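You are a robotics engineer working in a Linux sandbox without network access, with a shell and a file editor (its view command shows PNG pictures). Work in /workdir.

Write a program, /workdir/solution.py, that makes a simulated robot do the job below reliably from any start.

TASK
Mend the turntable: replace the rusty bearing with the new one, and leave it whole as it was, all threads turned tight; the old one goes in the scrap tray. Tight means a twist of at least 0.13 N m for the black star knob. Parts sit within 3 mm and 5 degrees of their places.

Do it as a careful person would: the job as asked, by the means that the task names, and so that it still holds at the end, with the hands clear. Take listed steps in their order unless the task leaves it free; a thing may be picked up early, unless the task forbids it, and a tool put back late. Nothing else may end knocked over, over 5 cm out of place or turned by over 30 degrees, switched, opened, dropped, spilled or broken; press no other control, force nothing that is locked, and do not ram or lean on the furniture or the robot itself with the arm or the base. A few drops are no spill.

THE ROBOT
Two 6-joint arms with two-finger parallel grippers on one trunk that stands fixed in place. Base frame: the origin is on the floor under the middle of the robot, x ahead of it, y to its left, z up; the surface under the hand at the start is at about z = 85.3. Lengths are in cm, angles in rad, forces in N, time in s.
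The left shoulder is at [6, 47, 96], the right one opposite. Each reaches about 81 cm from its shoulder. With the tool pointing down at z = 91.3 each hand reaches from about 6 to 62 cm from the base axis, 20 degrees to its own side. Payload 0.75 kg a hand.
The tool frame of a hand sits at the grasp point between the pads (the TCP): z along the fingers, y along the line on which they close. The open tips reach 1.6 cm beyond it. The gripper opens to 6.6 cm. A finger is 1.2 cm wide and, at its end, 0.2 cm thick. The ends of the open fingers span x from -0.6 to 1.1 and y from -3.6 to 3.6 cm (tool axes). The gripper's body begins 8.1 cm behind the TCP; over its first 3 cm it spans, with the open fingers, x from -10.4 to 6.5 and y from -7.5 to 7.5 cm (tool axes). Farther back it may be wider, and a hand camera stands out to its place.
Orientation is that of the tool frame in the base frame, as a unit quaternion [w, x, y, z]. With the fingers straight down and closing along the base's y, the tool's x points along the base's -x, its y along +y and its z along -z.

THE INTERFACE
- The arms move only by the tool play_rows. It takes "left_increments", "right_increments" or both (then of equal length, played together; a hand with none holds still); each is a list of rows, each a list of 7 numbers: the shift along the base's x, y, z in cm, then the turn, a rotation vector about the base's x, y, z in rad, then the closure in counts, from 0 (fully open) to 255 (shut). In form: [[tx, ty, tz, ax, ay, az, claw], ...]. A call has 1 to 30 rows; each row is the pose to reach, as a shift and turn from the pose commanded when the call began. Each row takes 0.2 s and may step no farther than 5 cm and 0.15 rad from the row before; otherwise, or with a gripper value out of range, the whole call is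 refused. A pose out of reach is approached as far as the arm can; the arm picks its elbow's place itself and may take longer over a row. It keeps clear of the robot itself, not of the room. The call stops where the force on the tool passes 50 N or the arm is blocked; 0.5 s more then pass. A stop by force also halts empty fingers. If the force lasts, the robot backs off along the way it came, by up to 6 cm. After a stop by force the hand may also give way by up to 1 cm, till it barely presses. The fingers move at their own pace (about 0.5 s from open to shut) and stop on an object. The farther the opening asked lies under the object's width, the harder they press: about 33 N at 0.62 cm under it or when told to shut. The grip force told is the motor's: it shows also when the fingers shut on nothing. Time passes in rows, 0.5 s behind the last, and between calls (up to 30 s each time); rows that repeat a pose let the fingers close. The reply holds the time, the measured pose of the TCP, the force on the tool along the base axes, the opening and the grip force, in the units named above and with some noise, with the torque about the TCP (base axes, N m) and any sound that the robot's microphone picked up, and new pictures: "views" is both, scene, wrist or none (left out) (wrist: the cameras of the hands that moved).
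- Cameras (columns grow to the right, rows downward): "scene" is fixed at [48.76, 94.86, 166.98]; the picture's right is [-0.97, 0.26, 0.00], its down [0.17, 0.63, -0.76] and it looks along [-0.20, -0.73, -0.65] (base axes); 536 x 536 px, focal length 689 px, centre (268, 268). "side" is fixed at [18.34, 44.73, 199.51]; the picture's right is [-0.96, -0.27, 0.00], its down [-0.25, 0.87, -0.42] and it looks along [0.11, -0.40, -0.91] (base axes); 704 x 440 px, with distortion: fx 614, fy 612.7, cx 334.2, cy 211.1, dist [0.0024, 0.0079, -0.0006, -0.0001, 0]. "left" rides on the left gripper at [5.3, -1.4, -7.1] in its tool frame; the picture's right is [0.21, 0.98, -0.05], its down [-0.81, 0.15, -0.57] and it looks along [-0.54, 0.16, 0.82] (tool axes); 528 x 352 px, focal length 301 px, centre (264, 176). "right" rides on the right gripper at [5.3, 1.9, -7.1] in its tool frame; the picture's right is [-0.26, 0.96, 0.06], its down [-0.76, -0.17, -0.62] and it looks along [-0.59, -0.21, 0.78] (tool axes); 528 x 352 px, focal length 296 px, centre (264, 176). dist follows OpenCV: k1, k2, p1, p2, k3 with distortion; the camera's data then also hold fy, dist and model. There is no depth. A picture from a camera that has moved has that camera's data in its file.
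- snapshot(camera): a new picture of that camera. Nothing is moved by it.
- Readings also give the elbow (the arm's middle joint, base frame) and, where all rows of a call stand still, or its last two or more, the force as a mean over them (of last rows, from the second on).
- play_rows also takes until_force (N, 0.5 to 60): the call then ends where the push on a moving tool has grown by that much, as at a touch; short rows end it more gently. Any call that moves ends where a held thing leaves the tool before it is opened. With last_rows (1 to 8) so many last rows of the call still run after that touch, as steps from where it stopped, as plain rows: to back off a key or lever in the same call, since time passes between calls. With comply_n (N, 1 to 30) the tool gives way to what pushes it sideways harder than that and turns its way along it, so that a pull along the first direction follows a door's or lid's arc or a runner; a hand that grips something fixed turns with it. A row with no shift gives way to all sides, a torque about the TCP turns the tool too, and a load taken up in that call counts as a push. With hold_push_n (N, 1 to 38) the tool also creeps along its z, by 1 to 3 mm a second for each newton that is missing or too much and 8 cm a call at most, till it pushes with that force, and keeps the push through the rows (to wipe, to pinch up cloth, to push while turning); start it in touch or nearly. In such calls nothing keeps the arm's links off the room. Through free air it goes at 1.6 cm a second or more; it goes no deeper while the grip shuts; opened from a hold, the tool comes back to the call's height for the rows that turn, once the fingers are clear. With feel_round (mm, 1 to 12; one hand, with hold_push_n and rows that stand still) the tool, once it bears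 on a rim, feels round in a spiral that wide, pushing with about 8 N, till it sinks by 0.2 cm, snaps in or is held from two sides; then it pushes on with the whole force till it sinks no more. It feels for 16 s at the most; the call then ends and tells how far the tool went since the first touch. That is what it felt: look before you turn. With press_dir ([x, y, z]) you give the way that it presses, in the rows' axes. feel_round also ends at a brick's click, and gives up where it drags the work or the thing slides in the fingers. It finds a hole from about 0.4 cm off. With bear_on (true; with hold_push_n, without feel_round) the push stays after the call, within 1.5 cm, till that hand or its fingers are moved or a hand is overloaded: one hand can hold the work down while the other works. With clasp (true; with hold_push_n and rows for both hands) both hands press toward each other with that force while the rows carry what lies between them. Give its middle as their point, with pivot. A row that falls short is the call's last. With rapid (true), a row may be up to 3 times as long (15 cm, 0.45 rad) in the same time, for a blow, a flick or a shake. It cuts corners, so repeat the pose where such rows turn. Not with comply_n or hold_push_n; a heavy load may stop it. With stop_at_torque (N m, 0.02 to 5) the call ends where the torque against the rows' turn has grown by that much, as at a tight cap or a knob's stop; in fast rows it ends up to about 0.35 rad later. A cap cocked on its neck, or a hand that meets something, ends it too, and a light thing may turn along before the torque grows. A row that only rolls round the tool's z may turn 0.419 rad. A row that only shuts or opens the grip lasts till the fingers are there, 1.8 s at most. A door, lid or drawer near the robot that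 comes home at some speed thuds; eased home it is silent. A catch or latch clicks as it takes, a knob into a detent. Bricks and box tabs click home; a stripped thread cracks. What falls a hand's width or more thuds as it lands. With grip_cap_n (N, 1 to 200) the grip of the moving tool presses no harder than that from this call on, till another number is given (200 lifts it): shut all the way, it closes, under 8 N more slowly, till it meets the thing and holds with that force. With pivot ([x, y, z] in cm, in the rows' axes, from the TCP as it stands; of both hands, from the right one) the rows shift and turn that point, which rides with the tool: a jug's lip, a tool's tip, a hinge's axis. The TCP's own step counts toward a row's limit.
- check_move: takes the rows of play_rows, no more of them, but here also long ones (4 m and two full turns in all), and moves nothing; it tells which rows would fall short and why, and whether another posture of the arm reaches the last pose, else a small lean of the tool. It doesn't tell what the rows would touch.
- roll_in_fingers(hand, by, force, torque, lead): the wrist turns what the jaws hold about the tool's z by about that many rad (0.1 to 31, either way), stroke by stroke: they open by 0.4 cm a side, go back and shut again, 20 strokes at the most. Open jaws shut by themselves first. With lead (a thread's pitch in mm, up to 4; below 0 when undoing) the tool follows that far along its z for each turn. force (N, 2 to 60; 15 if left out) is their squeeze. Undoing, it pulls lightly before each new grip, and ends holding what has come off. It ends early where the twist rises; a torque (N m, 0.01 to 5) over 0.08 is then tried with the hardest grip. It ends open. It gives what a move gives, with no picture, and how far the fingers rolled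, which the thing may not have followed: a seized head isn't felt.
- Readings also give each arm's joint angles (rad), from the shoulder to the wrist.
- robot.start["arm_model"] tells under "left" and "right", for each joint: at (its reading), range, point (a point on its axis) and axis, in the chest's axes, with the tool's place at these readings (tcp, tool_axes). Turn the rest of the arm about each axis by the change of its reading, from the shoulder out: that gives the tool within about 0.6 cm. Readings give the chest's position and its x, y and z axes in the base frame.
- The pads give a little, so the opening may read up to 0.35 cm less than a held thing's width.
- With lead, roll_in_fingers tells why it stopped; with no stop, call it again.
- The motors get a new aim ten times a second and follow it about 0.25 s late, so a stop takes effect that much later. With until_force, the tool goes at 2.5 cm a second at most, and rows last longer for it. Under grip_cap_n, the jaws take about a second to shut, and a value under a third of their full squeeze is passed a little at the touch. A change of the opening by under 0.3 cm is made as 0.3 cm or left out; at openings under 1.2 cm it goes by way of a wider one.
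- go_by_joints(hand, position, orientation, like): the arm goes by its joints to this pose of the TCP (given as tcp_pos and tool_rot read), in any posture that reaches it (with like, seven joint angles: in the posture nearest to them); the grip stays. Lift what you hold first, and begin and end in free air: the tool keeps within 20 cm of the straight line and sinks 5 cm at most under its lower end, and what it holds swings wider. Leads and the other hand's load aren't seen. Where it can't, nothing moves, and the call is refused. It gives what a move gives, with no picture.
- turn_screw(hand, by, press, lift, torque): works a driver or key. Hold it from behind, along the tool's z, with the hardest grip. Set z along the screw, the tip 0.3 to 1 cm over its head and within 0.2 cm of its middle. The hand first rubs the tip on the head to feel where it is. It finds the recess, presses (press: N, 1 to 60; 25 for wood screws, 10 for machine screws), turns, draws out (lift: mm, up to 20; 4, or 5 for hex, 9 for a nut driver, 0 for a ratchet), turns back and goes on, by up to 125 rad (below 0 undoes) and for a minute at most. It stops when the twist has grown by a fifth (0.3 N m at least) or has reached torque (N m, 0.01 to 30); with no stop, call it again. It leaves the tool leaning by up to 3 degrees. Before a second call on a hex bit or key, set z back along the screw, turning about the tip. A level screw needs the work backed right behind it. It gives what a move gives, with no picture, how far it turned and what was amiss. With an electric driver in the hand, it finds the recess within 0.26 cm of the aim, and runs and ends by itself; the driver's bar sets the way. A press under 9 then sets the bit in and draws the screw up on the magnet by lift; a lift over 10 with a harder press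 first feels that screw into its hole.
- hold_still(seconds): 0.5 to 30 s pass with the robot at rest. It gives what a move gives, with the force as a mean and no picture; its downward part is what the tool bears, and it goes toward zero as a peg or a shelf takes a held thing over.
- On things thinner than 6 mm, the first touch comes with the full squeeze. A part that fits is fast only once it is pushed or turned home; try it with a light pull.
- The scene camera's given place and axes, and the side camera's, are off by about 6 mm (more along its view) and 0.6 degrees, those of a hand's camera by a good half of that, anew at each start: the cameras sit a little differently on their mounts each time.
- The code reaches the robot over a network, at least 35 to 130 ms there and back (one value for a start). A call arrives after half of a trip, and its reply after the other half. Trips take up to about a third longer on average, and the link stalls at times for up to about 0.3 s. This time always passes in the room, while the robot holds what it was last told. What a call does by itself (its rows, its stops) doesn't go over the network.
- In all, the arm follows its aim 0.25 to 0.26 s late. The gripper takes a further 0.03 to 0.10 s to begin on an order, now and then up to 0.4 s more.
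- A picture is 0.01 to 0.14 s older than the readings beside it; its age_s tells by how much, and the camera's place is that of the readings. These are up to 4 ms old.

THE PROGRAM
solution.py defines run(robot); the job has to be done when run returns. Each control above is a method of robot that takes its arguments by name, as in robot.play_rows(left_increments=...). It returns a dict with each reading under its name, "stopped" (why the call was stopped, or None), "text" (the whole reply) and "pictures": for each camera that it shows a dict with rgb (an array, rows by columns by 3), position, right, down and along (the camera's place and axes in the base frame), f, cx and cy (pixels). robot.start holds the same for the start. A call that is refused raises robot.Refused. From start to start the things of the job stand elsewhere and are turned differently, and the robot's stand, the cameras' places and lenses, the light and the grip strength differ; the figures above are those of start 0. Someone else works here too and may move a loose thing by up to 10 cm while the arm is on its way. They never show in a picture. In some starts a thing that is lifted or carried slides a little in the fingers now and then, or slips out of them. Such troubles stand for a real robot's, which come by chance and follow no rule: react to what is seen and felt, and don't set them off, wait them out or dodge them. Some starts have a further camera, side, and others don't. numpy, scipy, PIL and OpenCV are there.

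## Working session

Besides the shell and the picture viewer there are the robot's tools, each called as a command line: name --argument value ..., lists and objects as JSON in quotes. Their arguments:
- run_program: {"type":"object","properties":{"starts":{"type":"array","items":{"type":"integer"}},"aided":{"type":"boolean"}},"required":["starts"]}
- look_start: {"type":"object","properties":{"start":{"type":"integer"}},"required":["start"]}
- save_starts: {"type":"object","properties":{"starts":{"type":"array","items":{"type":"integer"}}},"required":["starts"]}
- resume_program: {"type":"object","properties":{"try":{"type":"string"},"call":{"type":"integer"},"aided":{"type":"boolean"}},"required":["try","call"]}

Start 0 reads:
clock: 0.0
left_tcp_pos: [24.59, 66.24, 112.86]
left_tool_rot: [-0.007, 0.0, 1.0, -0.006]
left_wrist_force: [0.8, -0.1, 0.9]
left_moment: [-0.01, 0.02, 0.02]
left_width: 6.61
left_grasp_force: 0.0
left_joint angles: [-0.799, -0.269, 0.0, 1.627, -0.003, 1.803, -0.801]
left_elbow: [4.49, 45.41, 126.48]
right_tcp_pos: [27.8, -7.74, 113.46]
right_tool_rot: [-0.004, -0.003, 1.0, -0.007]
right_wrist_force: [0.9, 1.4, 1.5]
right_moment: [-0.04, 0.03, 0.01]
right_width: 6.61
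right_grasp_force: 0.1
right_joint angles: [1.065, 0.436, 0.0, 0.695, 0.0, 2.026, 1.058]
right_elbow: [14.81, -31.19, 120.69]
chest position: [-0.0, 0.01, 96.0]
chest axes: [[1.0, 0.0001, 0.0], [-0.0001, 1.0, 0.0], [0.0, 0.0, 1.0]]
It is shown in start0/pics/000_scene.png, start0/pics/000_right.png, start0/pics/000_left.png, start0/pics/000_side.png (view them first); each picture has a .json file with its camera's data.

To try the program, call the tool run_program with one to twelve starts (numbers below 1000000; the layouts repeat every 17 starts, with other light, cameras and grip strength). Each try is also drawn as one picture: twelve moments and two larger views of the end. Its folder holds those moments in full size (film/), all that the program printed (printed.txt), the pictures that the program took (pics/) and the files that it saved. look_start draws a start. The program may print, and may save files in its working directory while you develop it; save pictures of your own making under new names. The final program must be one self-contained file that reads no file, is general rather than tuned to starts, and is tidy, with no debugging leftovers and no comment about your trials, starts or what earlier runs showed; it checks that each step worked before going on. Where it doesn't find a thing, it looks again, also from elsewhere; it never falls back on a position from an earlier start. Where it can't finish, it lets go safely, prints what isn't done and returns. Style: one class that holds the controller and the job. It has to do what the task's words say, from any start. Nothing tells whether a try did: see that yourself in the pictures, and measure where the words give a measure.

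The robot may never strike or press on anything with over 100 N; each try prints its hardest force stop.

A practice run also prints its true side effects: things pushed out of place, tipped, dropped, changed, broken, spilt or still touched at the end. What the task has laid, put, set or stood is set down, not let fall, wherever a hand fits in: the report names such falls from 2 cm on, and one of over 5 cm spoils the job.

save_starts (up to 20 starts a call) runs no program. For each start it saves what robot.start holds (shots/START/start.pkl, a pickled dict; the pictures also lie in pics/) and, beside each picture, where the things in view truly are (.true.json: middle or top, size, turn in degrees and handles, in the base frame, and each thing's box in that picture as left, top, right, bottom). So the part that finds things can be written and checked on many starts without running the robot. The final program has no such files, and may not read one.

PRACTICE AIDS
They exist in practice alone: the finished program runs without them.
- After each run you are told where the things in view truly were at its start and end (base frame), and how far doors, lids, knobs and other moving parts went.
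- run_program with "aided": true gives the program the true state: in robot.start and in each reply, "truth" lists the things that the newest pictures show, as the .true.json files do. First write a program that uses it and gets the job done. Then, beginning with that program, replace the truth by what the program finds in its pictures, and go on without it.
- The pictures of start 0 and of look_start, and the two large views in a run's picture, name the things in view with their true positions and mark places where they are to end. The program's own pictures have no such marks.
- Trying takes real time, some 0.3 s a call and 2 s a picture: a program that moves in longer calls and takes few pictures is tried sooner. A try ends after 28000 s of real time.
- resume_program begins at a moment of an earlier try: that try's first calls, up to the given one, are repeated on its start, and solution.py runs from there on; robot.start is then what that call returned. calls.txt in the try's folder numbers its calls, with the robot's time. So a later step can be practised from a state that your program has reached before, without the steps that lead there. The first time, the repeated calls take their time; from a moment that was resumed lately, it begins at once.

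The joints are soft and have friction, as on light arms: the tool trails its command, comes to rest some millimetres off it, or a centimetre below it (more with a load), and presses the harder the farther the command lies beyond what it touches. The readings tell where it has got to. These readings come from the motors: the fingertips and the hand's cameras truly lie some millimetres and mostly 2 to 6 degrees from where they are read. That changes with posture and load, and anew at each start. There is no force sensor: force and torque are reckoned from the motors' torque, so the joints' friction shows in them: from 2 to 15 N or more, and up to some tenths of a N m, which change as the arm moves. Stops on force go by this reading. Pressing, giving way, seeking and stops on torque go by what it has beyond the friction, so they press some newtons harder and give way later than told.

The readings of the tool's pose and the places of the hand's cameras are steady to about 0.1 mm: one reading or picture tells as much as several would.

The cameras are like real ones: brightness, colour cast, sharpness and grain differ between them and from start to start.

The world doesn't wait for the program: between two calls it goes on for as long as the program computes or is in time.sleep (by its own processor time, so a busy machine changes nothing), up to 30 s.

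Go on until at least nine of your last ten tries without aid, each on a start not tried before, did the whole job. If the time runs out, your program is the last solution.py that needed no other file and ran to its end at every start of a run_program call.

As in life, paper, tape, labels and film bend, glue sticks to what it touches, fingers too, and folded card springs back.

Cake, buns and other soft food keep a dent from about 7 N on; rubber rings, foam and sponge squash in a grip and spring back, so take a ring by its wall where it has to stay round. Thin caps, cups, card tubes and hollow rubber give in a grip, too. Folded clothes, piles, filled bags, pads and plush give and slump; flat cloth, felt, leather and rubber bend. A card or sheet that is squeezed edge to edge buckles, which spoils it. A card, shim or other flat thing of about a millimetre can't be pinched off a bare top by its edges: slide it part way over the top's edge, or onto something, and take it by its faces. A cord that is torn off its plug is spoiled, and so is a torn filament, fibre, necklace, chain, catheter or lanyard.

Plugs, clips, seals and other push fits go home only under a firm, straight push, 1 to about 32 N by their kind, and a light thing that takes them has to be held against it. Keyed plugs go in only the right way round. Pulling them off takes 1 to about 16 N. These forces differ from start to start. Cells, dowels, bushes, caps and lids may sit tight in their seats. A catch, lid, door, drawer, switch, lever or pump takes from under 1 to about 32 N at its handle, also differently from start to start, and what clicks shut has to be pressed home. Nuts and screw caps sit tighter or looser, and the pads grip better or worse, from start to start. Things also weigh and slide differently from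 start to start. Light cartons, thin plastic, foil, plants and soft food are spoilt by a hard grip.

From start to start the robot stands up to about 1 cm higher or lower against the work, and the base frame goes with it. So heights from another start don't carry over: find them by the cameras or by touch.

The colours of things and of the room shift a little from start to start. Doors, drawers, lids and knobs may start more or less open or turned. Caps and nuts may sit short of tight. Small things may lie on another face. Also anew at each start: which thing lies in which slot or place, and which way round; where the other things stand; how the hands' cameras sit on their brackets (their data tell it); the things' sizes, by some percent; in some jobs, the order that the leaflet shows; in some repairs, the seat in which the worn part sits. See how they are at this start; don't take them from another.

```bash
cd /workdir; ls -laR . | head -50; cat start0/pics/*.json; nproc; free -g; python3 -V
```

```text
.:
total 16
drwxr-xr-x  4 agent agent 4096 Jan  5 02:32 .
drwxr-xr-x 22 root  root  4096 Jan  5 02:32 ..
drwxr-xr-x  2 agent agent 4096 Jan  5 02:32 pics
drwxr-xr-x  3 agent agent 4096 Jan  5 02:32 start0

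./pics:
total 8
drwxr-xr-x 2 agent agent 4096 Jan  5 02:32 .
drwxr-xr-x 4 agent agent 4096 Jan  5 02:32 ..

./start0:
total 12
drwxr-xr-x 3 agent agent 4096 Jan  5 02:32 .
drwxr-xr-x 4 agent agent 4096 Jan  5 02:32 ..
drwxr-xr-x 2 agent agent 4096 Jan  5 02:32 pics

./start0/pics:
total 1312
drwxr-xr-x 2 agent agent   4096 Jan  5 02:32 .
drwxr-xr-x 3 agent agent   4096 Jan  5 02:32 ..
-rw-r--r-- 1 agent agent    195 Jan  1  1970 000_left.json
-rw-r--r-- 1 agent agent 273491 Jan  1  1970 000_left.png
-rw-r--r-- 1 agent agent    198 Jan  1  1970 000_right.json
-rw-r--r-- 1 agent agent 296259 Jan  1  1970 000_right.png
-rw-r--r-- 1 agent agent    191 Jan  1  1970 000_scene.json
-rw-r--r-- 1 agent agent 378455 Jan  1  1970 000_scene.png
-rw-r--r-- 1 agent agent    276 Jan  1  1970 000_side.json
-rw-r--r-- 1 agent agent 362725 Jan  1  1970 000_side.png
{"position": [19.42, 64.87, 119.94], "right": [-0.2135, 0.9761, 0.0405], "down": [0.8188, 0.1562, 0.5525], "along": [0.5329, 0.1511, -0.8325], "f": 300.6, "cx": 264.0, "cy": 176.0, "age_s": 0.05}{"position": [22.64, -5.76, 120.69], "right": [0.2577, 0.9636, -0.0708], "down": [0.7673, -0.1595, 0.6212], "along": [0.5874, -0.2144, -0.7805], "f": 295.9, "cx": 264.0, "cy": 176.0, "age_s": 0.052}{"position": [48.76, 94.86, 166.98], "right": [-0.9653, 0.261, 0.0], "down": [0.1708, 0.6317, -0.7562], "along": [-0.1974, -0.73, -0.6544], "f": 689.2, "cx": 268.0, "cy": 268.0, "age_s": 0.1}{"position": [18.34, 44.73, 199.51], "right": [-0.9617, -0.2741, 0.0], "down": [-0.2494, 0.8749, -0.4152], "along": [0.1138, -0.3993, -0.9097], "f": 614.0, "cx": 334.2, "cy": 211.1, "fy": 612.7, "dist": [0.0024, 0.0079, -0.0006, -0.0001, 0], "model": "radial", "age_s": 0.061}2
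               total        used        free      shared  buff/cache   available
Mem:               3           0           3           0           0           3
Swap:              0           0           0
Python 3.13.15
```

View /workdir/start0/pics/000_scene.png

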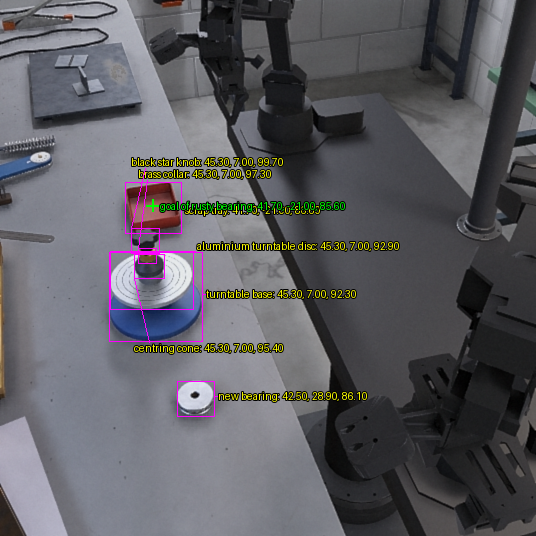

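View /workdir/start0/pics/000_side.png

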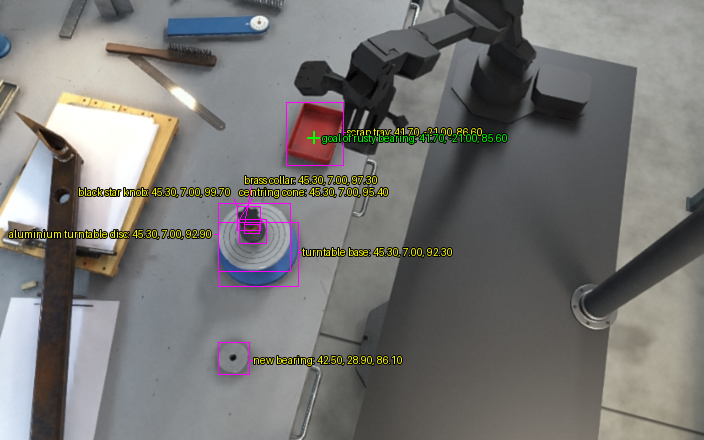

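View /workdir/start0/pics/000_right.png

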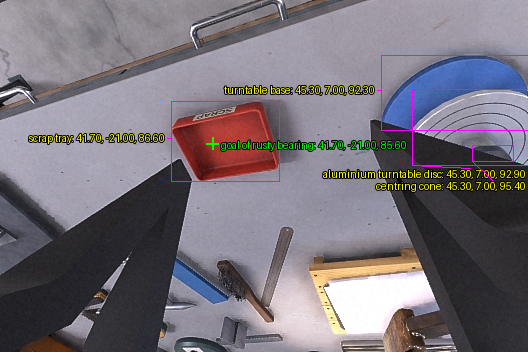

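View /workdir/start0/pics/000_left.png

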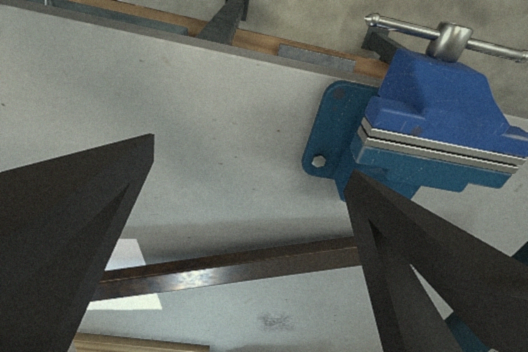

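save_starts --starts '[0,1,2,3,4,5,6,7,8,9,10,11,12,13,14,15,16,17,18,19]'

```text
shots/0: start.pkl, pics/000_scene.true.json, pics/000_right.true.json, pics/000_left.true.json, pics/000_side.true.json
shots/1: start.pkl, pics/000_scene.true.json, pics/000_right.true.json, pics/000_left.true.json, pics/000_side.true.json
shots/2: start.pkl, pics/000_scene.true.json, pics/000_right.true.json, pics/000_left.true.json, pics/000_side.true.json
shots/3: start.pkl, pics/000_scene.true.json, pics/000_right.true.json, pics/000_left.true.json, pics/000_side.true.json
shots/4: start.pkl, pics/000_scene.true.json, pics/000_right.true.json, pics/000_left.true.json, pics/000_side.true.json
shots/5: start.pkl, pics/000_scene.true.json, pics/000_right.true.json, pics/000_left.true.json, pics/000_side.true.json
shots/6: start.pkl, pics/000_scene.true.json, pics/000_right.true.json, pics/000_left.true.json, pics/000_side.true.json
shots/7: start.pkl, pics/000_scene.true.json, pics/000_right.true.json, pics/000_left.true.json, pics/000_side.true.json
shots/8: start.pkl, pics/000_scene.true.json, pics/000_right.true.json, pics/000_left.true.json, pics/000_side.true.json
shots/9: start.pkl, pics/000_scene.true.json, pics/000_right.true.json, pics/000_left.true.json, pics/000_side.true.json
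shots/10: start.pkl, pics/000_scene.true.json, pics/000_right.true.json, pics/000_left.true.json, pics/000_side.true.json
shots/11: start.pkl, pics/000_scene.true.json, pics/000_right.true.json, pics/000_left.true.json, pics/000_side.true.json
shots/12: start.pkl, pics/000_scene.true.json, pics/000_right.true.json, pics/000_left.true.json, pics/000_side.true.json
shots/13: start.pkl, pics/000_scene.true.json, pics/000_right.true.json, pics/000_left.true.json, pics/000_side.true.json
shots/14: start.pkl, pics/000_scene.true.json, pics/000_right.true.json, pics/000_left.true.json, pics/000_side.true.json
shots/15: start.pkl, pics/000_scene.true.json, pics/000_right.true.json, pics/000_left.true.json, pics/000_side.true.json
shots/16: start.pkl, pics/000_scene.true.json, pics/000_right.true.json, pics/000_left.true.json, pics/000_side.true.json
shots/17: start.pkl, pics/000_scene.true.json, pics/000_right.true.json, pics/000_left.true.json, pics/000_side.true.json
shots/18: start.pkl, pics/000_scene.true.json, pics/000_right.true.json, pics/000_left.true.json, pics/000_side.true.json
shots/19: start.pkl, pics/000_scene.true.json, pics/000_right.true.json, pics/000_left.true.json, pics/000_side.true.json
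```

```bash
cd /workdir; ls shots/0 shots/0/pics; cat shots/0/pics/000_scene.true.json; echo; cat shots/1/pics/000_scene.true.json; python3 -c "
import pickle
d=pickle.load(open('shots/0/start.pkl','rb'))
for k,v in d.items():
    if k=='pictures':
        for c,p in v.items(): print(c,{a:(b if a!='rgb' else b.shape) for a,b in p.items()})
    else: print(k,':',v)
"; pip list 2>/dev/null; which gcc g++ cc
```

```text
shots/0:
pics
start.pkl

shots/0/pics:
000_left.json
000_left.png
000_left.true.json
000_right.json
000_right.png
000_right.true.json
000_scene.json
000_scene.png
000_scene.true.json
000_side.json
000_side.png
000_side.true.json
{"time_s": 0.0, "things": [{"name": "turntable base", "centre": [45.3, 7.0, 92.3], "size": [15.7, 15.7, 14.1], "yaw": -89.0, "tilt": 0, "foot_top_z": [85.3, 99.3], "box": [109, 252, 202, 341]}, {"name": "new bearing", "centre": [42.5, 28.9, 86.1], "size": [5.5, 5.5, 1.7], "yaw": -52.0, "tilt": 0, "foot_top_z": [85.3, 86.9], "box": [177, 381, 214, 416]}, {"name": "aluminium turntable disc", "centre": [45.3, 7.0, 92.9], "size": [13.6, 13.6, 2.7], "yaw": -89.0, "tilt": 0, "foot_top_z": [91.6, 94.3], "box": [110, 251, 193, 309]}, {"name": "centring cone", "centre": [45.3, 7.0, 95.4], "size": [4.8, 4.8, 2.3], "yaw": -89.0, "tilt": 0, "foot_top_z": [94.3, 96.6], "box": [134, 254, 164, 278]}, {"name": "brass collar", "centre": [45.3, 7.0, 97.3], "size": [2.7, 2.7, 1.5], "yaw": -89.0, "tilt": 0, "foot_top_z": [96.6, 98.1], "box": [138, 248, 156, 263]}, {"name": "black star knob", "centre": [45.3, 7.0, 99.7], "size": [4.2, 3.6, 2.8], "yaw": 1.0, "tilt": 0, "foot_top_z": [98.3, 101.2], "box": [131, 228, 159, 253]}, {"name": "scrap", "top": [41.7, -21.0, 85.6], "size": [12.0, 9.0], "yaw": -91.0}, {"name": "scrap tray", "centre": [41.7, -21.0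, 86.6], "size": [12.6, 9.6, 2.7], "yaw": -91.0, "tilt": 0, "foot_top_z": [85.3, 87.9], "box": [125, 182, 181, 233]}]}
{"time_s": 0.0, "things": [{"name": "turntable base", "centre": [42.5, 11.1, 91.3], "size": [14.1, 14.1, 12.6], "yaw": -86.0, "tilt": 0, "foot_top_z": [85.0, 97.6], "box": [294, 252, 382, 334]}, {"name": "new bearing", "centre": [36.3, 27.8, 85.8], "size": [4.9, 4.9, 1.5], "yaw": 36.0, "tilt": 0, "foot_top_z": [85.0, 86.5], "box": [300, 212, 327, 236]}, {"name": "aluminium turntable disc", "centre": [42.5, 11.1, 91.9], "size": [12.2, 12.2, 2.4], "yaw": -86.0, "tilt": 0, "foot_top_z": [90.7, 93.1], "box": [302, 246, 380, 306]}, {"name": "centring cone", "centre": [42.5, 11.1, 94.1], "size": [4.3, 4.3, 2.1], "yaw": -86.0, "tilt": 0, "foot_top_z": [93.1, 95.2], "box": [328, 252, 357, 275]}, {"name": "brass collar", "centre": [42.5, 11.1, 95.8], "size": [2.4, 2.4, 1.3], "yaw": -86.0, "tilt": 0, "foot_top_z": [95.2, 96.5], "box": [335, 246, 352, 261]}, {"name": "black star knob", "centre": [42.5, 11.1, 98.1], "size": [3.8, 3.3, 2.5], "yaw": -163.0, "tilt": 0, "foot_top_z": [96.8, 99.3], "box": [332, 228, 358, 252]}, {"name": "scrap", "top": [48.3, -13.5, 85.4], "size": [11.5, 8.8], "yaw": -100.0}, {"name": "scrap tray", "centre": [48.3, -13.5, 86.3], "size": [12.1, 9.4, 2.6], "yaw": -100.0, "tilt": 0, "foot_top_z": [85.0, 87.6], "box": [317, 387, 407, 492]}, {"name": "second bench drawer", "centre": [44.3, -13.4, 71.1], "handles": [[26.7, -14.5, 72.6], [26.7, -14.5, 72.6]], "moves": "slides", "axis": [-1.0, -0.06, 0.0], "now": 0.0, "shut_open": [0.0, 36.0]}, {"name": "pen cap", "centre": [68.7, 22.4, 89.5], "size": [1.2, 1.0, 3.7], "yaw": 90.0, "tilt": 89, "foot_top_z": [88.8, 90.2], "box": [493, 249, 526, 256]}]}stopped : None
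text : clock: 0.0
left_tcp_pos: [24.59, 66.24, 112.86]
left_tool_rot: [-0.007, 0.0, 1.0, -0.006]
left_wrist_force: [0.8, -0.1, 0.9]
left_moment: [-0.01, 0.02, 0.02]
left_width: 6.61
left_grasp_force: 0.0
left_joint angles: [-0.799, -0.269, 0.0, 1.627, -0.003, 1.803, -0.801]
left_elbow: [4.49, 45.41, 126.48]
right_tcp_pos: [27.8, -7.74, 113.46]
right_tool_rot: [-0.004, -0.003, 1.0, -0.007]
right_wrist_force: [0.9, 1.4, 1.5]
right_moment: [-0.04, 0.03, 0.01]
right_width: 6.61
right_grasp_force: 0.1
right_joint angles: [1.065, 0.436, 0.0, 0.695, 0.0, 2.026, 1.058]
right_elbow: [14.81, -31.19, 120.69]
chest position: [-0.0, 0.01, 96.0]
chest axes: [[1.0, 0.0001, 0.0], [-0.0001, 1.0, 0.0], [0.0, 0.0, 1.0]]
clock : 0.0
left_tcp_pos : [24.59, 66.24, 112.86]
left_tool_rot : [-0.007, 0.0, 1.0, -0.006]
left_wrist_force : [0.8, -0.1, 0.9]
left_moment : [-0.01, 0.02, 0.02]
left_width : 6.61
left_grasp_force : 0.0
left_joint angles : [-0.799, -0.269, 0.0, 1.627, -0.003, 1.803, -0.801]
left_elbow : [4.49, 45.41, 126.48]
right_tcp_pos : [27.8, -7.74, 113.46]
right_tool_rot : [-0.004, -0.003, 1.0, -0.007]
right_wrist_force : [0.9, 1.4, 1.5]
right_moment : [-0.04, 0.03, 0.01]
right_width : 6.61
right_grasp_force : 0.1
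right_joint angles : [1.065, 0.436, 0.0, 0.695, 0.0, 2.026, 1.058]
right_elbow : [14.81, -31.19, 120.69]
chest position : [-0.0, 0.01, 96.0]
chest axes : [[1.0, 0.0001, 0.0], [-0.0001, 1.0, 0.0], [0.0, 0.0, 1.0]]
scene {'position': array([ 48.76,  94.86, 166.98]), 'right': array([-0.9653,  0.261 ,  0.    ]), 'down': array([ 0.1708,  0.6317, -0.7562]), 'along': array([-0.1974, -0.73  , -0.6544]), 'f': 689.2, 'cx': 268.0, 'cy': 268.0, 'age_s': 0.1, 'rgb': (536, 536, 3)}
right {'position': array([ 22.64,  -5.76, 120.69]), 'right': array([ 0.2577,  0.9636, -0.0708]), 'down': array([ 0.7673, -0.1595,  0.6212]), 'along': array([ 0.5874, -0.2144, -0.7805]), 'f': 295.9, 'cx': 264.0, 'cy': 176.0, 'age_s': 0.052, 'rgb': (352, 528, 3)}
left {'position': array([ 19.42,  64.87, 119.94]), 'right': array([-0.2135,  0.9761,  0.0405]), 'down': array([0.8188, 0.1562, 0.5525]), 'along': array([ 0.5329,  0.1511, -0.8325]), 'f': 300.6, 'cx': 264.0, 'cy': 176.0, 'age_s': 0.05, 'rgb': (352, 528, 3)}
side {'position': array([ 18.34,  44.73, 199.51]), 'right': array([-0.9617, -0.2741,  0.    ]), 'down': array([-0.2494,  0.8749, -0.4152]), 'along': array([ 0.1138, -0.3993, -0.9097]), 'f': 614.0, 'cx': 334.2, 'cy': 211.1, 'fy': 612.7, 'dist': array([ 0.0024,  0.0079, -0.0006, -0.0001,  0.    ]), 'model': 'radial', 'age_s': 0.061, 'rgb': (440, 704, 3)}
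arm_model : {'left': {'at': [-0.79988, -0.26808, 0.0, 1.62612, -0.00297, 1.80258, -0.80146], 'range': [[-3.05433, 3.05433], [-1.81514, 1.22173], [0.0, 0.0], [0.03491, 3.10669], [-3.05433, 3.05433], [-1.8326, 2.19911], [-3.05433, 3.05433]], 'point': [[6.0, 47.0, -4.81], [6.0, 47.0, 0.0], [6.0, 47.0, 0.0], [4.46, 45.42, 30.51], [18.08, 59.44, 34.73], [24.89, 66.45, 36.84], [24.73, 66.33, 26.37]], 'axis': [[0.0, 0.0, -1.0], [-0.7173, 0.6967, 0.0], [0.0, 0.0, 0.0], [-0.7173, 0.6967, 0.0], [-0.681, -0.7012, -0.2112], [-0.7178, 0.6963, 0.003], [0.0153, 0.0115, 0.9998]], 'slides': [False, False, False, False, False, False, False], 'tcp': [24.6, 66.22, 16.87], 'tool_axes': [[-0.9999, 0.0002, 0.0145], [0.0, 0.9999, -0.0115], [-0.0145, -0.0115, -0.9998]]}, 'right': {'at': [1.06395, 0.43633, 0.0, 0.69429, 0.0007, 2.02685, 1.05854], 'range': [[-3.05433, 3.05433], [-1.81514, 1.22173], [0.0, 0.0], [0.03491, 3.10669], [-3.05433, 3.05433], [-1.8326, 2.19911], [-3.05433, 3.05433]], 'point': [[6.0, -47.0, -4.8], [6.0, -47.0, 0.0], [6.0, -47.0, 0.0], [14.77, -31.19, 24.67], [23.56, -15.37, 33.19], [27.95, -7.46, 37.45], [27.86, -7.61, 26.98]], 'axis': [[0.0, 0.0, 1.0], [-0.8743, 0.4853, 0.0], [0.0, 0.0, 0.0], [-0.8743, 0.4853, 0.0], [0.4391, 0.791, 0.426], [-0.8745, 0.4851, 0.0007], [-0.0084, -0.0138, -0.9999]], 'slides': [False, False, False, False, False, False, False], 'tcp': [27.79, -7.74, 17.48], 'tool_axes': [[-1.0, -0.005, 0.0077], [-0.0051, 0.9999, -0.0137], [-0.0076, -0.0138, -0.9999]]}}which: no gcc in (/usr/local/sbin:/usr/local/bin:/usr/sbin:/usr/bin:/sbin:/bin)
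which: no g++ in (/usr/local/sbin:/usr/local/bin:/usr/sbin:/usr/bin:/sbin:/bin)
which: no cc in (/usr/local/sbin:/usr/local/bin:/usr/sbin:/usr/bin:/sbin:/bin)
```

```bash
cd /workdir; python3 -c "
import numpy,scipy,cv2,PIL;print(numpy.__version__,scipy.__version__,cv2.__version__,PIL.__version__)
import pkgutil;print([m.name for m in pkgutil.iter_modules() if 'site-packages' in str(m.module_finder)])"
cat > tabl.py <<'E'
import json,pickle,glob,numpy as np
for s in range(20):
    d=pickle.load(open(f'shots/{s}/start.pkl','rb'))
    T={}
    for f in glob.glob(f'shots/{s}/pics/*.true.json'):
        for t in json.load(open(f))['things']: T[t['name']]=t
    print(s,list(d['pictures']),'L',d['left_tcp_pos'],'R',d['right_tcp_pos'],'sc',d['pictures']['scene']['position'],d['pictures']['scene']['rgb'].shape,d['pictures']['scene']['f'], d['arm_model']['left']['point'][1],d['arm_model']['right']['point'][1],d['chest position'])
    for n,t in T.items():
        print('    ',n,t.get('centre',t.get('top')),t.get('size'),t.get('yaw'),t.get('tilt'),t.get('foot_top_z'))
E
python3 tabl.py
```

```text
2.3.5 1.16.1 4.12.0 12.3.0
['OpenGL', 'PIL', 'absl', 'etils', 'fsspec', 'glfw', 'importlib_resources', 'mujoco', 'numpy', 'scipy', 'typing_extensions', 'zipp']
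0 ['scene', 'right', 'left', 'side'] L [24.59, 66.24, 112.86] R [27.8, -7.74, 113.46] sc [ 48.76  94.86 166.98] (536, 536, 3) 689.2 [6.0, 47.0, 0.0] [6.0, -47.0, 0.0] [-0.0, 0.01, 96.0]
     turntable base [45.3, 7.0, 92.3] [15.7, 15.7, 14.1] -89.0 0 [85.3, 99.3]
     new bearing [42.5, 28.9, 86.1] [5.5, 5.5, 1.7] -52.0 0 [85.3, 86.9]
     aluminium turntable disc [45.3, 7.0, 92.9] [13.6, 13.6, 2.7] -89.0 0 [91.6, 94.3]
     centring cone [45.3, 7.0, 95.4] [4.8, 4.8, 2.3] -89.0 0 [94.3, 96.6]
     brass collar [45.3, 7.0, 97.3] [2.7, 2.7, 1.5] -89.0 0 [96.6, 98.1]
     black star knob [45.3, 7.0, 99.7] [4.2, 3.6, 2.8] 1.0 0 [98.3, 101.2]
     scrap [41.7, -21.0, 85.6] [12.0, 9.0] -91.0 None None
     scrap tray [41.7, -21.0, 86.6] [12.6, 9.6, 2.7] -91.0 0 [85.3, 87.9]
1 ['scene', 'right', 'left', 'side'] L [29.72, 19.22, 111.79] R [28.39, -5.24, 111.7] sc [ 44.2  -55.5  160.14] (536, 536, 3) 612.9 [6.0, 47.0, 0.0] [6.0, -47.0, 0.0] [0.0, -0.01, 95.98]
     turntable base [42.5, 11.1, 91.3] [14.1, 14.1, 12.6] -86.0 0 [85.0, 97.6]
     new bearing [36.3, 27.8, 85.8] [4.9, 4.9, 1.5] 36.0 0 [85.0, 86.5]
     aluminium turntable disc [42.5, 11.1, 91.9] [12.2, 12.2, 2.4] -86.0 0 [90.7, 93.1]
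     centring cone [42.5, 11.1, 94.1] [4.3, 4.3, 2.1] -86.0 0 [93.1, 95.2]
     brass collar [42.5, 11.1, 95.8] [2.4, 2.4, 1.3] -86.0 0 [95.2, 96.5]
     black star knob [42.5, 11.1, 98.1] [3.8, 3.3, 2.5] -163.0 0 [96.8, 99.3]
     scrap [48.3, -13.5, 85.4] [11.5, 8.8] -100.0 None None
     scrap tray [48.3, -13.5, 86.3] [12.1, 9.4, 2.6] -100.0 0 [85.0, 87.6]
     second bench drawer [44.3, -13.4, 71.1] None None None None
     pen cap [68.7, 22.4, 89.5] [1.2, 1.0, 3.7] 90.0 89 [88.8, 90.2]
2 ['scene', 'right', 'left', 'side'] L [29.81, 74.58, 109.83] R [27.9, -7.5, 110.75] sc [ 86.84  79.2  171.18] (536, 536, 3) 736.3 [6.0, 47.0, 0.0] [6.0, -47.0, 0.0] [-0.0, -0.0, 95.99]
     turntable base [46.7, 9.0, 90.5] [13.9, 13.9, 12.4] -83.0 0 [84.3, 96.7]
     new bearing [42.0, 25.3, 85.0] [4.8, 4.8, 1.5] -46.0 0 [84.3, 85.8]
     aluminium turntable disc [46.7, 9.0, 91.1] [12.0, 12.0, 2.4] -83.0 0 [89.9, 92.3]
     centring cone [46.7, 9.0, 93.3] [4.3, 4.3, 2.0] -83.0 0 [92.3, 94.3]
     brass collar [46.7, 9.0, 94.9] [2.4, 2.4, 1.3] -83.0 0 [94.3, 95.6]
     black star knob [46.7, 9.0, 96.9] [3.7, 3.2, 2.5] -83.0 0 [95.7, 98.2]
     scrap [48.8, -13.5, 84.7] [12.2, 8.9] -73.0 None None
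     scrap tray [48.8, -13.5, 85.7] [12.8, 9.5, 2.7] -73.0 0 [84.3, 87.0]
3 ['scene', 'right', 'left', 'side'] L [26.23, 12.21, 112.5] R [27.33, -9.28, 112.42] sc [118.77 -37.5  184.77] (536, 536, 3) 736.3 [6.0, 47.0, 0.0] [6.0, -47.0, 0.0] [0.0, -0.0, 96.0]
     turntable base [47.2, 8.6, 91.4] [15.3, 15.3, 13.7] -86.0 0 [84.6, 98.3]
     new bearing [38.9, 27.2, 85.4] [5.3, 5.3, 1.6] 140.0 0 [84.6, 86.2]
     aluminium turntable disc [47.2, 8.6, 92.1] [13.3, 13.3, 2.7] -86.0 0 [90.7, 93.4]
     centring cone [47.2, 8.6, 94.5] [4.7, 4.7, 2.2] -86.0 0 [93.4, 95.6]
     brass collar [47.2, 8.6, 96.3] [2.7, 2.7, 1.4] -86.0 0 [95.6, 97.1]
     black star knob [47.2, 8.6, 98.5] [4.1, 3.5, 2.8] -86.0 0 [97.2, 99.9]
     scrap [52.0, -17.9, 85.0] [12.2, 9.0] -69.0 None None
     scrap tray [52.0, -17.9, 85.9] [12.8, 9.6, 2.6] -69.0 0 [84.6, 87.2]
4 ['scene', 'right', 'left', 'side'] L [27.61, 22.22, 113.35] R [30.04, -46.95, 115.64] sc [104.25   1.53 153.4 ] (536, 536, 3) 484.3 [6.0, 47.0, 0.0] [6.0, -47.0, 0.0] [-0.01, 0.0, 96.0]
     turntable base [37.8, 13.5, 92.0] [15.9, 15.9, 14.2] -92.0 0 [84.9, 99.1]
     new bearing [33.5, 31.5, 85.7] [5.5, 5.5, 1.7] 91.0 0 [84.9, 86.6]
     aluminium turntable disc [37.8, 13.5, 92.6] [13.7, 13.7, 2.7] -92.0 0 [91.2, 94.0]
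     centring cone [37.8, 13.5, 95.1] [4.9, 4.9, 2.3] -92.0 0 [94.0, 96.3]
     brass collar [37.8, 13.5, 97.0] [2.7, 2.7, 1.5] -92.0 0 [96.3, 97.8]
     black star knob [37.8, 13.5, 99.3] [4.2, 3.7, 2.9] -92.0 0 [97.9, 100.8]
     scrap [34.4, -3.1, 85.3] [11.6, 8.9] -79.0 None None
     tacked tee joint [38.1, -69.7, 89.2] [6.8, 6.8, 4.3] -84.0 0 [87.1, 91.4]
     scrap tray [34.4, -3.1, 86.2] [12.2, 9.5, 2.7] -79.0 0 [84.9, 87.6]
     chipping hammer [62.0, -48.0, 86.2] [29.3, 13.4, 2.8] -4.0 1 [84.5, 88.0]
     steel welding plate [38.8, -77.5, 86.0] [36.9, 26.8, 2.2] -92.0 0 [84.9, 87.1]
     pen cap [65.0, 22.3, 89.3] [1.2, 0.9, 3.5] 85.0 89 [88.7, 90.0]
     blue leg of the angle gauge [60.3, -32.6, 86.1] None None None None
     angle gauge [60.1, -32.5, 85.9] [4.1, 20.9, 2.0] -109.0 0 [84.9, 86.9]
5 ['scene', 'right', 'left', 'side'] L [26.02, 12.52, 111.54] R [27.79, -7.9, 111.53] sc [ 57.15 -49.86 158.16] (536, 536, 3) 641.4 [6.0, 47.0, 0.0] [6.0, -47.0, 0.0] [0.01, -0.0, 95.99]
     turntable base [46.6, 7.1, 90.7] [14.9, 14.9, 13.3] -89.0 0 [84.0, 97.4]
     new bearing [43.2, 22.7, 84.8] [5.2, 5.2, 1.6] 153.0 0 [84.0, 85.6]
     aluminium turntable disc [46.6, 7.1, 91.3] [12.9, 12.9, 2.6] -89.0 0 [90.0, 92.6]
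     centring cone [46.6, 7.1, 93.7] [4.6, 4.6, 2.2] -89.0 0 [92.6, 94.8]
     brass collar [46.6, 7.1, 95.5] [2.6, 2.6, 1.4] -89.0 0 [94.8, 96.2]
     black star knob [46.6, 7.1, 97.6] [4.0, 3.4, 2.7] -89.0 0 [96.3, 99.0]
     scrap [40.7, -14.2, 84.4] [12.2, 8.8] -98.0 None None
     scrap tray [40.7, -14.2, 85.4] [12.8, 9.4, 2.7] -98.0 0 [84.0, 86.8]
6 ['scene', 'right', 'left', 'side'] L [29.86, 19.02, 112.23] R [28.44, -4.71, 112.18] sc [ 53.77  71.92 156.94] (536, 536, 3) 656.3 [6.0, 47.0, 0.0] [6.0, -47.0, 0.0] [-0.0, 0.0, 96.0]
     turntable base [40.5, 10.3, 91.4] [15.0, 15.0, 13.4] -91.0 0 [84.7, 98.1]
     new bearing [33.8, 36.9, 85.5] [5.2, 5.2, 1.6] 160.0 0 [84.7, 86.3]
     aluminium turntable disc [40.5, 10.3, 92.0] [13.0, 13.0, 2.6] -91.0 0 [90.7, 93.3]
     centring cone [40.5, 10.3, 94.4] [4.6, 4.6, 2.2] -91.0 0 [93.3, 95.5]
     brass collar [40.5, 10.3, 96.2] [2.6, 2.6, 1.4] -91.0 0 [95.5, 96.9]
     black star knob [40.5, 10.3, 98.5] [4.0, 3.5, 2.7] 79.0 0 [97.1, 99.8]
     scrap [36.6, -15.1, 85.1] [11.5, 8.9] -63.0 None None
     scrap tray [36.6, -15.1, 86.0] [12.0, 9.4, 2.7] -63.0 0 [84.7, 87.4]
     second bench drawer [35.5, -14.2, 70.7] None None None None
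     pen cap [67.6, 19.4, 89.0] [1.2, 1.0, 3.6] 87.0 89 [88.3, 89.7]
7 ['scene', 'right', 'left', 'side'] L [28.83, 20.61, 112.69] R [28.44, -4.95, 112.5] sc [ 89.03  55.47 145.31] (536, 536, 3) 683.9 [6.0, 47.0, 0.0] [6.0, -47.0, 0.0] [-0.0, -0.01, 96.01]
     turntable base [45.4, 13.5, 91.7] [15.0, 15.0, 13.4] -95.0 0 [85.0, 98.4]
     new bearing [42.1, 36.7, 85.8] [5.2, 5.2, 1.6] 1.0 0 [85.0, 86.6]
     aluminium turntable disc [45.4, 13.5, 92.3] [13.0, 13.0, 2.6] -95.0 0 [91.0, 93.6]
     centring cone [45.4, 13.5, 94.7] [4.6, 4.6, 2.2] -95.0 0 [93.6, 95.8]
     brass collar [45.4, 13.5, 96.5] [2.6, 2.6, 1.4] -95.0 0 [95.8, 97.2]
     black star knob [45.4, 13.5, 98.8] [4.0, 3.5, 2.7] 147.0 0 [97.4, 100.1]
     scrap [40.0, -7.4, 85.4] [11.6, 9.2] -90.0 None None
     scrap tray [40.0, -7.4, 86.3] [12.1, 9.8, 2.6] -90.0 0 [85.0, 87.6]
     second bench drawer [38.3, -10.6, 71.1] None None None None
8 ['scene', 'right', 'left', 'side'] L [30.67, 17.53, 111.56] R [27.29, -9.32, 111.51] sc [104.08 -43.55 177.98] (536, 536, 3) 736.3 [6.0, 47.0, 0.0] [6.0, -47.0, 0.0] [-0.02, -0.01, 96.0]
     turntable base [47.3, 8.8, 90.9] [14.6, 14.6, 13.1] -88.0 0 [84.3, 97.4]
     new bearing [41.3, 25.9, 85.1] [5.1, 5.1, 1.6] -45.0 0 [84.3, 85.9]
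     aluminium turntable disc [47.3, 8.8, 91.4] [12.7, 12.7, 2.5] -88.0 0 [90.2, 92.7]
     centring cone [47.3, 8.8, 93.8] [4.5, 4.5, 2.1] -88.0 0 [92.7, 94.9]
     brass collar [47.3, 8.8, 95.6] [2.5, 2.5, 1.4] -88.0 0 [94.9, 96.2]
     black star knob [47.3, 8.8, 97.7] [3.9, 3.4, 2.6] -88.0 0 [96.3, 99.0]
     scrap [41.3, -10.0, 84.7] [12.2, 9.0] -88.0 None None
     scrap tray [41.3, -10.0, 85.7] [12.8, 9.5, 2.7] -88.0 0 [84.3, 87.0]
9 ['scene', 'right', 'left', 'side'] L [26.59, 11.43, 113.13] R [27.14, -9.9, 113.03] sc [ 63.91 -54.54 154.6 ] (536, 536, 3) 615.8 [6.0, 47.0, 0.0] [6.0, -47.0, 0.0] [0.0, 0.0, 95.99]
     turntable base [43.7, 6.1, 91.8] [15.9, 15.9, 14.2] -94.0 0 [84.7, 98.9]
     new bearing [42.8, 19.2, 85.6] [5.5, 5.5, 1.7] -100.0 0 [84.7, 86.4]
     aluminium turntable disc [43.7, 6.1, 92.4] [13.8, 13.8, 2.8] -94.0 0 [91.1, 93.8]
     centring cone [43.7, 6.1, 95.0] [4.9, 4.9, 2.3] -94.0 0 [93.8, 96.2]
     brass collar [43.7, 6.1, 96.9] [2.8, 2.8, 1.5] -94.0 0 [96.1, 97.6]
     black star knob [43.7, 6.1, 99.3] [4.2, 3.7, 2.9] -64.0 0 [97.9, 100.7]
     scrap [36.9, -19.8, 85.1] [11.9, 8.8] -91.0 None None
     scrap tray [36.9, -19.8, 86.1] [12.4, 9.4, 2.8] -91.0 0 [84.7, 87.5]
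10 ['scene', 'right', 'left', 'side'] L [34.42, 30.56, 112.94] R [30.08, -46.93, 115.66] sc [ 85.35 -41.01 171.14] (536, 536, 3) 717.4 [6.0, 47.0, 0.0] [6.0, -47.0, 0.0] [0.01, -0.01, 95.99]
     turntable base [39.1, 16.4, 91.9] [15.2, 15.2, 13.5] -89.0 0 [85.1, 98.7]
     new bearing [33.5, 32.7, 85.9] [5.3, 5.3, 1.6] -111.0 0 [85.1, 86.8]
     aluminium turntable disc [39.1, 16.4, 92.5] [13.1, 13.1, 2.6] -89.0 0 [91.2, 93.8]
     centring cone [39.1, 16.4, 94.9] [4.6, 4.6, 2.2] -89.0 0 [93.8, 96.1]
     brass collar [39.1, 16.4, 96.8] [2.6, 2.6, 1.4] -89.0 0 [96.1, 97.5]
     black star knob [39.1, 16.4, 99.1] [4.0, 3.5, 2.7] -27.0 0 [97.7, 100.4]
     scrap [44.5, -9.4, 85.5] [11.6, 8.8] -101.0 None None
     tacked tee joint [43.6, -66.6, 89.7] [7.3, 7.3, 4.4] -81.0 0 [87.5, 91.9]
     pen cap [66.0, 27.9, 89.1] [1.1, 0.9, 3.4] 94.0 90 [88.4, 89.9]
     steel welding plate [44.8, -74.5, 86.3] [37.6, 29.2, 2.3] -89.0 0 [85.1, 87.5]
     rusty pry bar [66.0, 58.3, 89.7] [118.2, 12.1, 8.1] -69.0 3 [82.3, 97.0]
     first bench drawer [38.8, 41.2, 71.2] None None None None
     fineliner pen [70.9, 28.1, 89.2] [0.9, 0.9, 11.5] 94.0 90 [88.6, 89.9]
11 ['scene', 'right', 'left', 'side'] L [26.65, 11.19, 112.45] R [27.28, -9.36, 112.39] sc [ 60.28 -49.15 170.15] (536, 536, 3) 587.1 [6.0, 47.0, 0.0] [6.0, -47.0, 0.0] [-0.0, -0.0, 96.01]
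     turntable base [45.7, 7.5, 91.4] [15.4, 15.4, 13.7] -85.0 0 [84.5, 98.3]
     new bearing [37.4, 28.5, 85.3] [5.3, 5.3, 1.6] -91.0 0 [84.5, 86.2]
     aluminium turntable disc [45.7, 7.5, 92.0] [13.3, 13.3, 2.7] -85.0 0 [90.7, 93.3]
     centring cone [45.7, 7.5, 94.5] [4.7, 4.7, 2.3] -85.0 0 [93.3, 95.6]
     brass collar [45.7, 7.5, 96.3] [2.7, 2.7, 1.4] -85.0 0 [95.6, 97.0]
     black star knob [45.7, 7.5, 98.6] [4.1, 3.6, 2.8] 87.0 0 [97.2, 100.0]
     scrap [51.5, -20.7, 84.9] [11.6, 9.2] -95.0 None None
     scrap tray [51.5, -20.7, 85.9] [12.2, 9.8, 2.7] -95.0 0 [84.5, 87.3]
     second bench drawer [41.9, -17.6, 70.6] None None None None
12 ['scene', 'right', 'left', 'side'] L [31.75, 27.15, 112.55] R [30.04, -47.07, 115.59] sc [ 89.13 -44.85 162.87] (536, 536, 3) 524.4 [6.0, 47.0, 0.0] [6.0, -47.0, 0.0] [-0.01, -0.0, 96.0]
     turntable base [43.2, 13.2, 91.9] [14.5, 14.5, 12.9] -89.0 0 [85.4, 98.3]
     new bearing [35.5, 30.5, 86.2] [5.0, 5.0, 1.5] 126.0 0 [85.4, 87.0]
     aluminium turntable disc [43.2, 13.2, 92.5] [12.5, 12.5, 2.5] -89.0 0 [91.2, 93.7]
     centring cone [43.2, 13.2, 94.8] [4.4, 4.4, 2.1] -89.0 0 [93.7, 95.8]
     brass collar [43.2, 13.2, 96.5] [2.5, 2.5, 1.3] -89.0 0 [95.8, 97.2]
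     black star knob [43.2, 13.2, 98.6] [3.9, 3.3, 2.6] -89.0 0 [97.3, 99.9]
     scrap [37.1, -13.9, 85.8] [12.1, 8.9] -91.0 None None
     tacked tee joint [48.3, -69.8, 90.2] [7.3, 7.3, 4.8] -81.0 0 [87.8, 92.6]
     first bench drawer [42.7, 38.0, 71.5] None None None None
     pen cap [70.0, 23.6, 89.7] [1.1, 0.9, 3.5] 88.0 89 [89.1, 90.4]
     scrap tray [37.1, -13.9, 86.7] [12.7, 9.5, 2.6] -91.0 0 [85.4, 88.1]
13 ['scene', 'right', 'left', 'side'] L [28.73, 20.72, 113.93] R [27.77, -7.78, 113.79] sc [109.1  -16.31 146.54] (536, 536, 3) 678.0 [6.0, 47.0, 0.0] [6.0, -47.0, 0.0] [-0.01, 0.0, 96.01]
     turntable base [47.9, 14.1, 92.5] [16.0, 16.0, 14.3] -93.0 0 [85.4, 99.6]
     new bearing [41.8, 32.4, 86.2] [5.5, 5.5, 1.7] 74.0 0 [85.4, 87.1]
     aluminium turntable disc [47.9, 14.1, 93.1] [13.8, 13.8, 2.8] -93.0 0 [91.8, 94.5]
     centring cone [47.9, 14.1, 95.7] [4.9, 4.9, 2.3] -93.0 0 [94.5, 96.9]
     brass collar [47.9, 14.1, 97.6] [2.8, 2.8, 1.5] -93.0 0 [96.9, 98.4]
     black star knob [47.9, 14.1, 100.1] [4.3, 3.7, 2.9] 126.0 0 [98.7, 101.6]
     scrap [48.8, -14.0, 85.7] [12.2, 8.9] -110.0 None None
     scrap tray [48.8, -14.0, 86.7] [12.8, 9.5, 2.6] -110.0 0 [85.4, 88.0]
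     second bench drawer [42.5, -10.2, 71.4] None None None None
14 ['scene', 'right', 'left', 'side'] L [27.49, 22.28, 113.02] R [30.03, -47.1, 115.67] sc [ 20.9  -64.52 173.67] (536, 536, 3) 736.3 [6.0, 47.0, 0.0] [6.0, -47.0, 0.0] [0.01, -0.0, 96.0]
     turntable base [40.8, 16.0, 92.2] [14.8, 14.8, 13.2] -88.0 0 [85.6, 98.8]
     new bearing [37.1, 33.2, 86.4] [5.1, 5.1, 1.6] 81.0 0 [85.6, 87.2]
     aluminium turntable disc [40.8, 16.0, 92.8] [12.8, 12.8, 2.6] -88.0 0 [91.5, 94.1]
     centring cone [40.8, 16.0, 95.2] [4.5, 4.5, 2.2] -88.0 0 [94.1, 96.3]
     brass collar [40.8, 16.0, 96.9] [2.6, 2.6, 1.4] -88.0 0 [96.3, 97.6]
     black star knob [40.8, 16.0, 99.1] [4.0, 3.4, 2.7] -88.0 0 [97.7, 100.4]
     scrap [44.6, -9.2, 86.0] [11.6, 9.3] -106.0 None None
     tacked tee joint [46.2, -67.3, 90.3] [6.6, 6.6, 4.7] -80.0 0 [87.9, 92.6]
     steel welding plate [47.5, -74.8, 86.8] [35.9, 29.6, 2.4] -88.0 0 [85.6, 87.9]
     scrap tray [44.6, -9.2, 87.0] [12.1, 9.9, 2.8] -106.0 0 [85.6, 88.3]
15 ['scene', 'right', 'left', 'side'] L [30.53, 17.96, 112.78] R [27.27, -9.46, 112.72] sc [ 67.16  47.97 162.47] (536, 536, 3) 685.1 [6.0, 47.0, 0.0] [6.0, -47.0, 0.0] [0.0, 0.01, 96.02]
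     turntable base [45.5, 7.1, 92.3] [14.2, 14.2, 12.7] -88.0 0 [85.9, 98.6]
     new bearing [42.4, 25.5, 86.7] [4.9, 4.9, 1.5] -79.0 0 [85.9, 87.5]
     aluminium turntable disc [45.5, 7.1, 92.9] [12.3, 12.3, 2.5] -88.0 0 [91.6, 94.1]
     centring cone [45.5, 7.1, 95.1] [4.4, 4.4, 2.1] -88.0 0 [94.1, 96.2]
     brass collar [45.5, 7.1, 96.8] [2.5, 2.5, 1.3] -88.0 0 [96.2, 97.5]
     black star knob [45.5, 7.1, 98.9] [3.8, 3.3, 2.6] -88.0 0 [97.6, 100.2]
     scrap [40.7, -9.1, 86.3] [12.4, 9.0] -110.0 None None
     scrap tray [40.7, -9.1, 87.3] [13.0, 9.6, 2.6] -110.0 0 [85.9, 88.6]
16 ['scene', 'right', 'left', 'side'] L [28.48, 21.03, 113.82] R [28.31, -5.67, 113.79] sc [100.48  -1.09 153.4 ] (536, 536, 3) 646.1 [6.0, 47.0, 0.0] [6.0, -47.0, 0.0] [-0.01, 0.01, 96.0]
     turntable base [38.9, 15.0, 92.6] [15.7, 15.7, 14.0] -93.0 0 [85.6, 99.6]
     new bearing [34.9, 31.1, 86.4] [5.5, 5.5, 1.7] 51.0 0 [85.6, 87.2]
     aluminium turntable disc [38.9, 15.0, 93.2] [13.6, 13.6, 2.7] -93.0 0 [91.9, 94.6]
     centring cone [38.9, 15.0, 95.7] [4.8, 4.8, 2.3] -93.0 0 [94.6, 96.9]
     brass collar [38.9, 15.0, 97.6] [2.7, 2.7, 1.5] -93.0 0 [96.9, 98.4]
     black star knob [38.9, 15.0, 100.1] [4.2, 3.6, 2.8] -62.0 0 [98.7, 101.6]
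     scrap [38.7, -18.1, 86.0] [12.3, 9.0] -72.0 None None
     scrap tray [38.7, -18.1, 86.9] [12.9, 9.5, 2.7] -72.0 0 [85.6, 88.3]
     pen cap [66.3, 23.4, 89.8] [1.2, 1.0, 3.6] 84.0 89 [89.2, 90.5]
17 ['scene', 'right', 'left', 'side'] L [25.81, 13.05, 113.49] R [26.64, -11.16, 113.53] sc [ 29.68 -86.63 183.53] (536, 536, 3) 736.3 [6.0, 47.0, 0.0] [6.0, -47.0, 0.0] [0.0, 0.0, 95.99]
     turntable base [45.3, 7.0, 92.3] [15.7, 15.7, 14.1] -89.0 0 [85.3, 99.3]
     new bearing [42.5, 28.9, 86.1] [5.5, 5.5, 1.7] -52.0 0 [85.3, 86.9]
     aluminium turntable disc [45.3, 7.0, 92.9] [13.6, 13.6, 2.7] -89.0 0 [91.6, 94.3]
     centring cone [45.3, 7.0, 95.4] [4.8, 4.8, 2.3] -89.0 0 [94.3, 96.6]
     brass collar [45.3, 7.0, 97.3] [2.7, 2.7, 1.5] -89.0 0 [96.6, 98.1]
     black star knob [45.3, 7.0, 99.7] [4.2, 3.6, 2.8] 1.0 0 [98.3, 101.2]
     scrap [41.7, -21.0, 85.6] [12.0, 9.0] -91.0 None None
     scrap tray [41.7, -21.0, 86.6] [12.6, 9.6, 2.7] -91.0 0 [85.3, 87.9]
18 ['scene', 'right', 'left', 'side'] L [29.13, 20.12, 111.8] R [27.39, -9.15, 114.39] sc [ 95.43  44.45 145.1 ] (536, 536, 3) 687.6 [6.0, 47.0, 0.0] [6.0, -47.0, 0.0] [0.01, -0.01, 96.01]
     turntable base [42.5, 11.1, 91.3] [14.1, 14.1, 12.6] -86.0 0 [85.0, 97.6]
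     new bearing [36.3, 27.8, 85.8] [4.9, 4.9, 1.5] 36.0 0 [85.0, 86.5]
     aluminium turntable disc [42.5, 11.1, 91.9] [12.2, 12.2, 2.4] -86.0 0 [90.7, 93.1]
     centring cone [42.5, 11.1, 94.1] [4.3, 4.3, 2.1] -86.0 0 [93.1, 95.2]
     brass collar [42.5, 11.1, 95.8] [2.4, 2.4, 1.3] -86.0 0 [95.2, 96.5]
     black star knob [42.5, 11.1, 98.1] [3.8, 3.3, 2.5] -163.0 0 [96.8, 99.3]
     scrap [48.3, -13.5, 85.4] [11.5, 8.8] -100.0 None None
     scrap tray [48.3, -13.5, 86.3] [12.1, 9.4, 2.6] -100.0 0 [85.0, 87.6]
19 ['scene', 'right', 'left', 'side'] L [29.87, 18.99, 112.87] R [26.84, -10.58, 110.79] sc [ 60.97 -51.98 157.34] (536, 536, 3) 613.3 [6.0, 47.0, 0.0] [6.0, -47.0, 0.0] [0.0, 0.0, 96.01]
     turntable base [46.7, 9.0, 90.5] [13.9, 13.9, 12.4] -83.0 0 [84.3, 96.7]
     new bearing [42.0, 25.3, 85.0] [4.8, 4.8, 1.5] -46.0 0 [84.3, 85.8]
     aluminium turntable disc [46.7, 9.0, 91.1] [12.0, 12.0, 2.4] -83.0 0 [89.9, 92.3]
     centring cone [46.7, 9.0, 93.3] [4.3, 4.3, 2.0] -83.0 0 [92.3, 94.3]
     brass collar [46.7, 9.0, 94.9] [2.4, 2.4, 1.3] -83.0 0 [94.3, 95.6]
     black star knob [46.7, 9.0, 96.9] [3.7, 3.2, 2.5] -83.0 0 [95.7, 98.2]
     scrap [48.8, -13.5, 84.7] [12.2, 8.9] -73.0 None None
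     scrap tray [48.8, -13.5, 85.7] [12.8, 9.5, 2.7] -73.0 0 [84.3, 87.0]
```

```bash
cd /workdir; mkdir -p v; cat > mont.py <<'E'
import pickle,numpy as np,cv2
from PIL import Image
for part,rng in enumerate([range(0,9),range(9,18)]):
    ims=[]
    for s in rng:
        d=pickle.load(open(f'shots/{s}/start.pkl','rb'))
        im=d['pictures']['scene']['rgb']
        h,w=im.shape[:2]; k=536/max(h,w)
        im=cv2.resize(im,None,fx=k,fy=k); c=np.zeros((536,536,3),np.uint8); c[:im.shape[0],:im.shape[1]]=im
        cv2.putText(c,str(s),(5,25),0,1,(255,255,0),2)
        ims.append(c)
    Image.fromarray(np.vstack([np.hstack(ims[i:i+3]) for i in range(0,9,3)])).save(f'v/m{part}.png')
E
python3 mont.py
```

```text
(no output)
```

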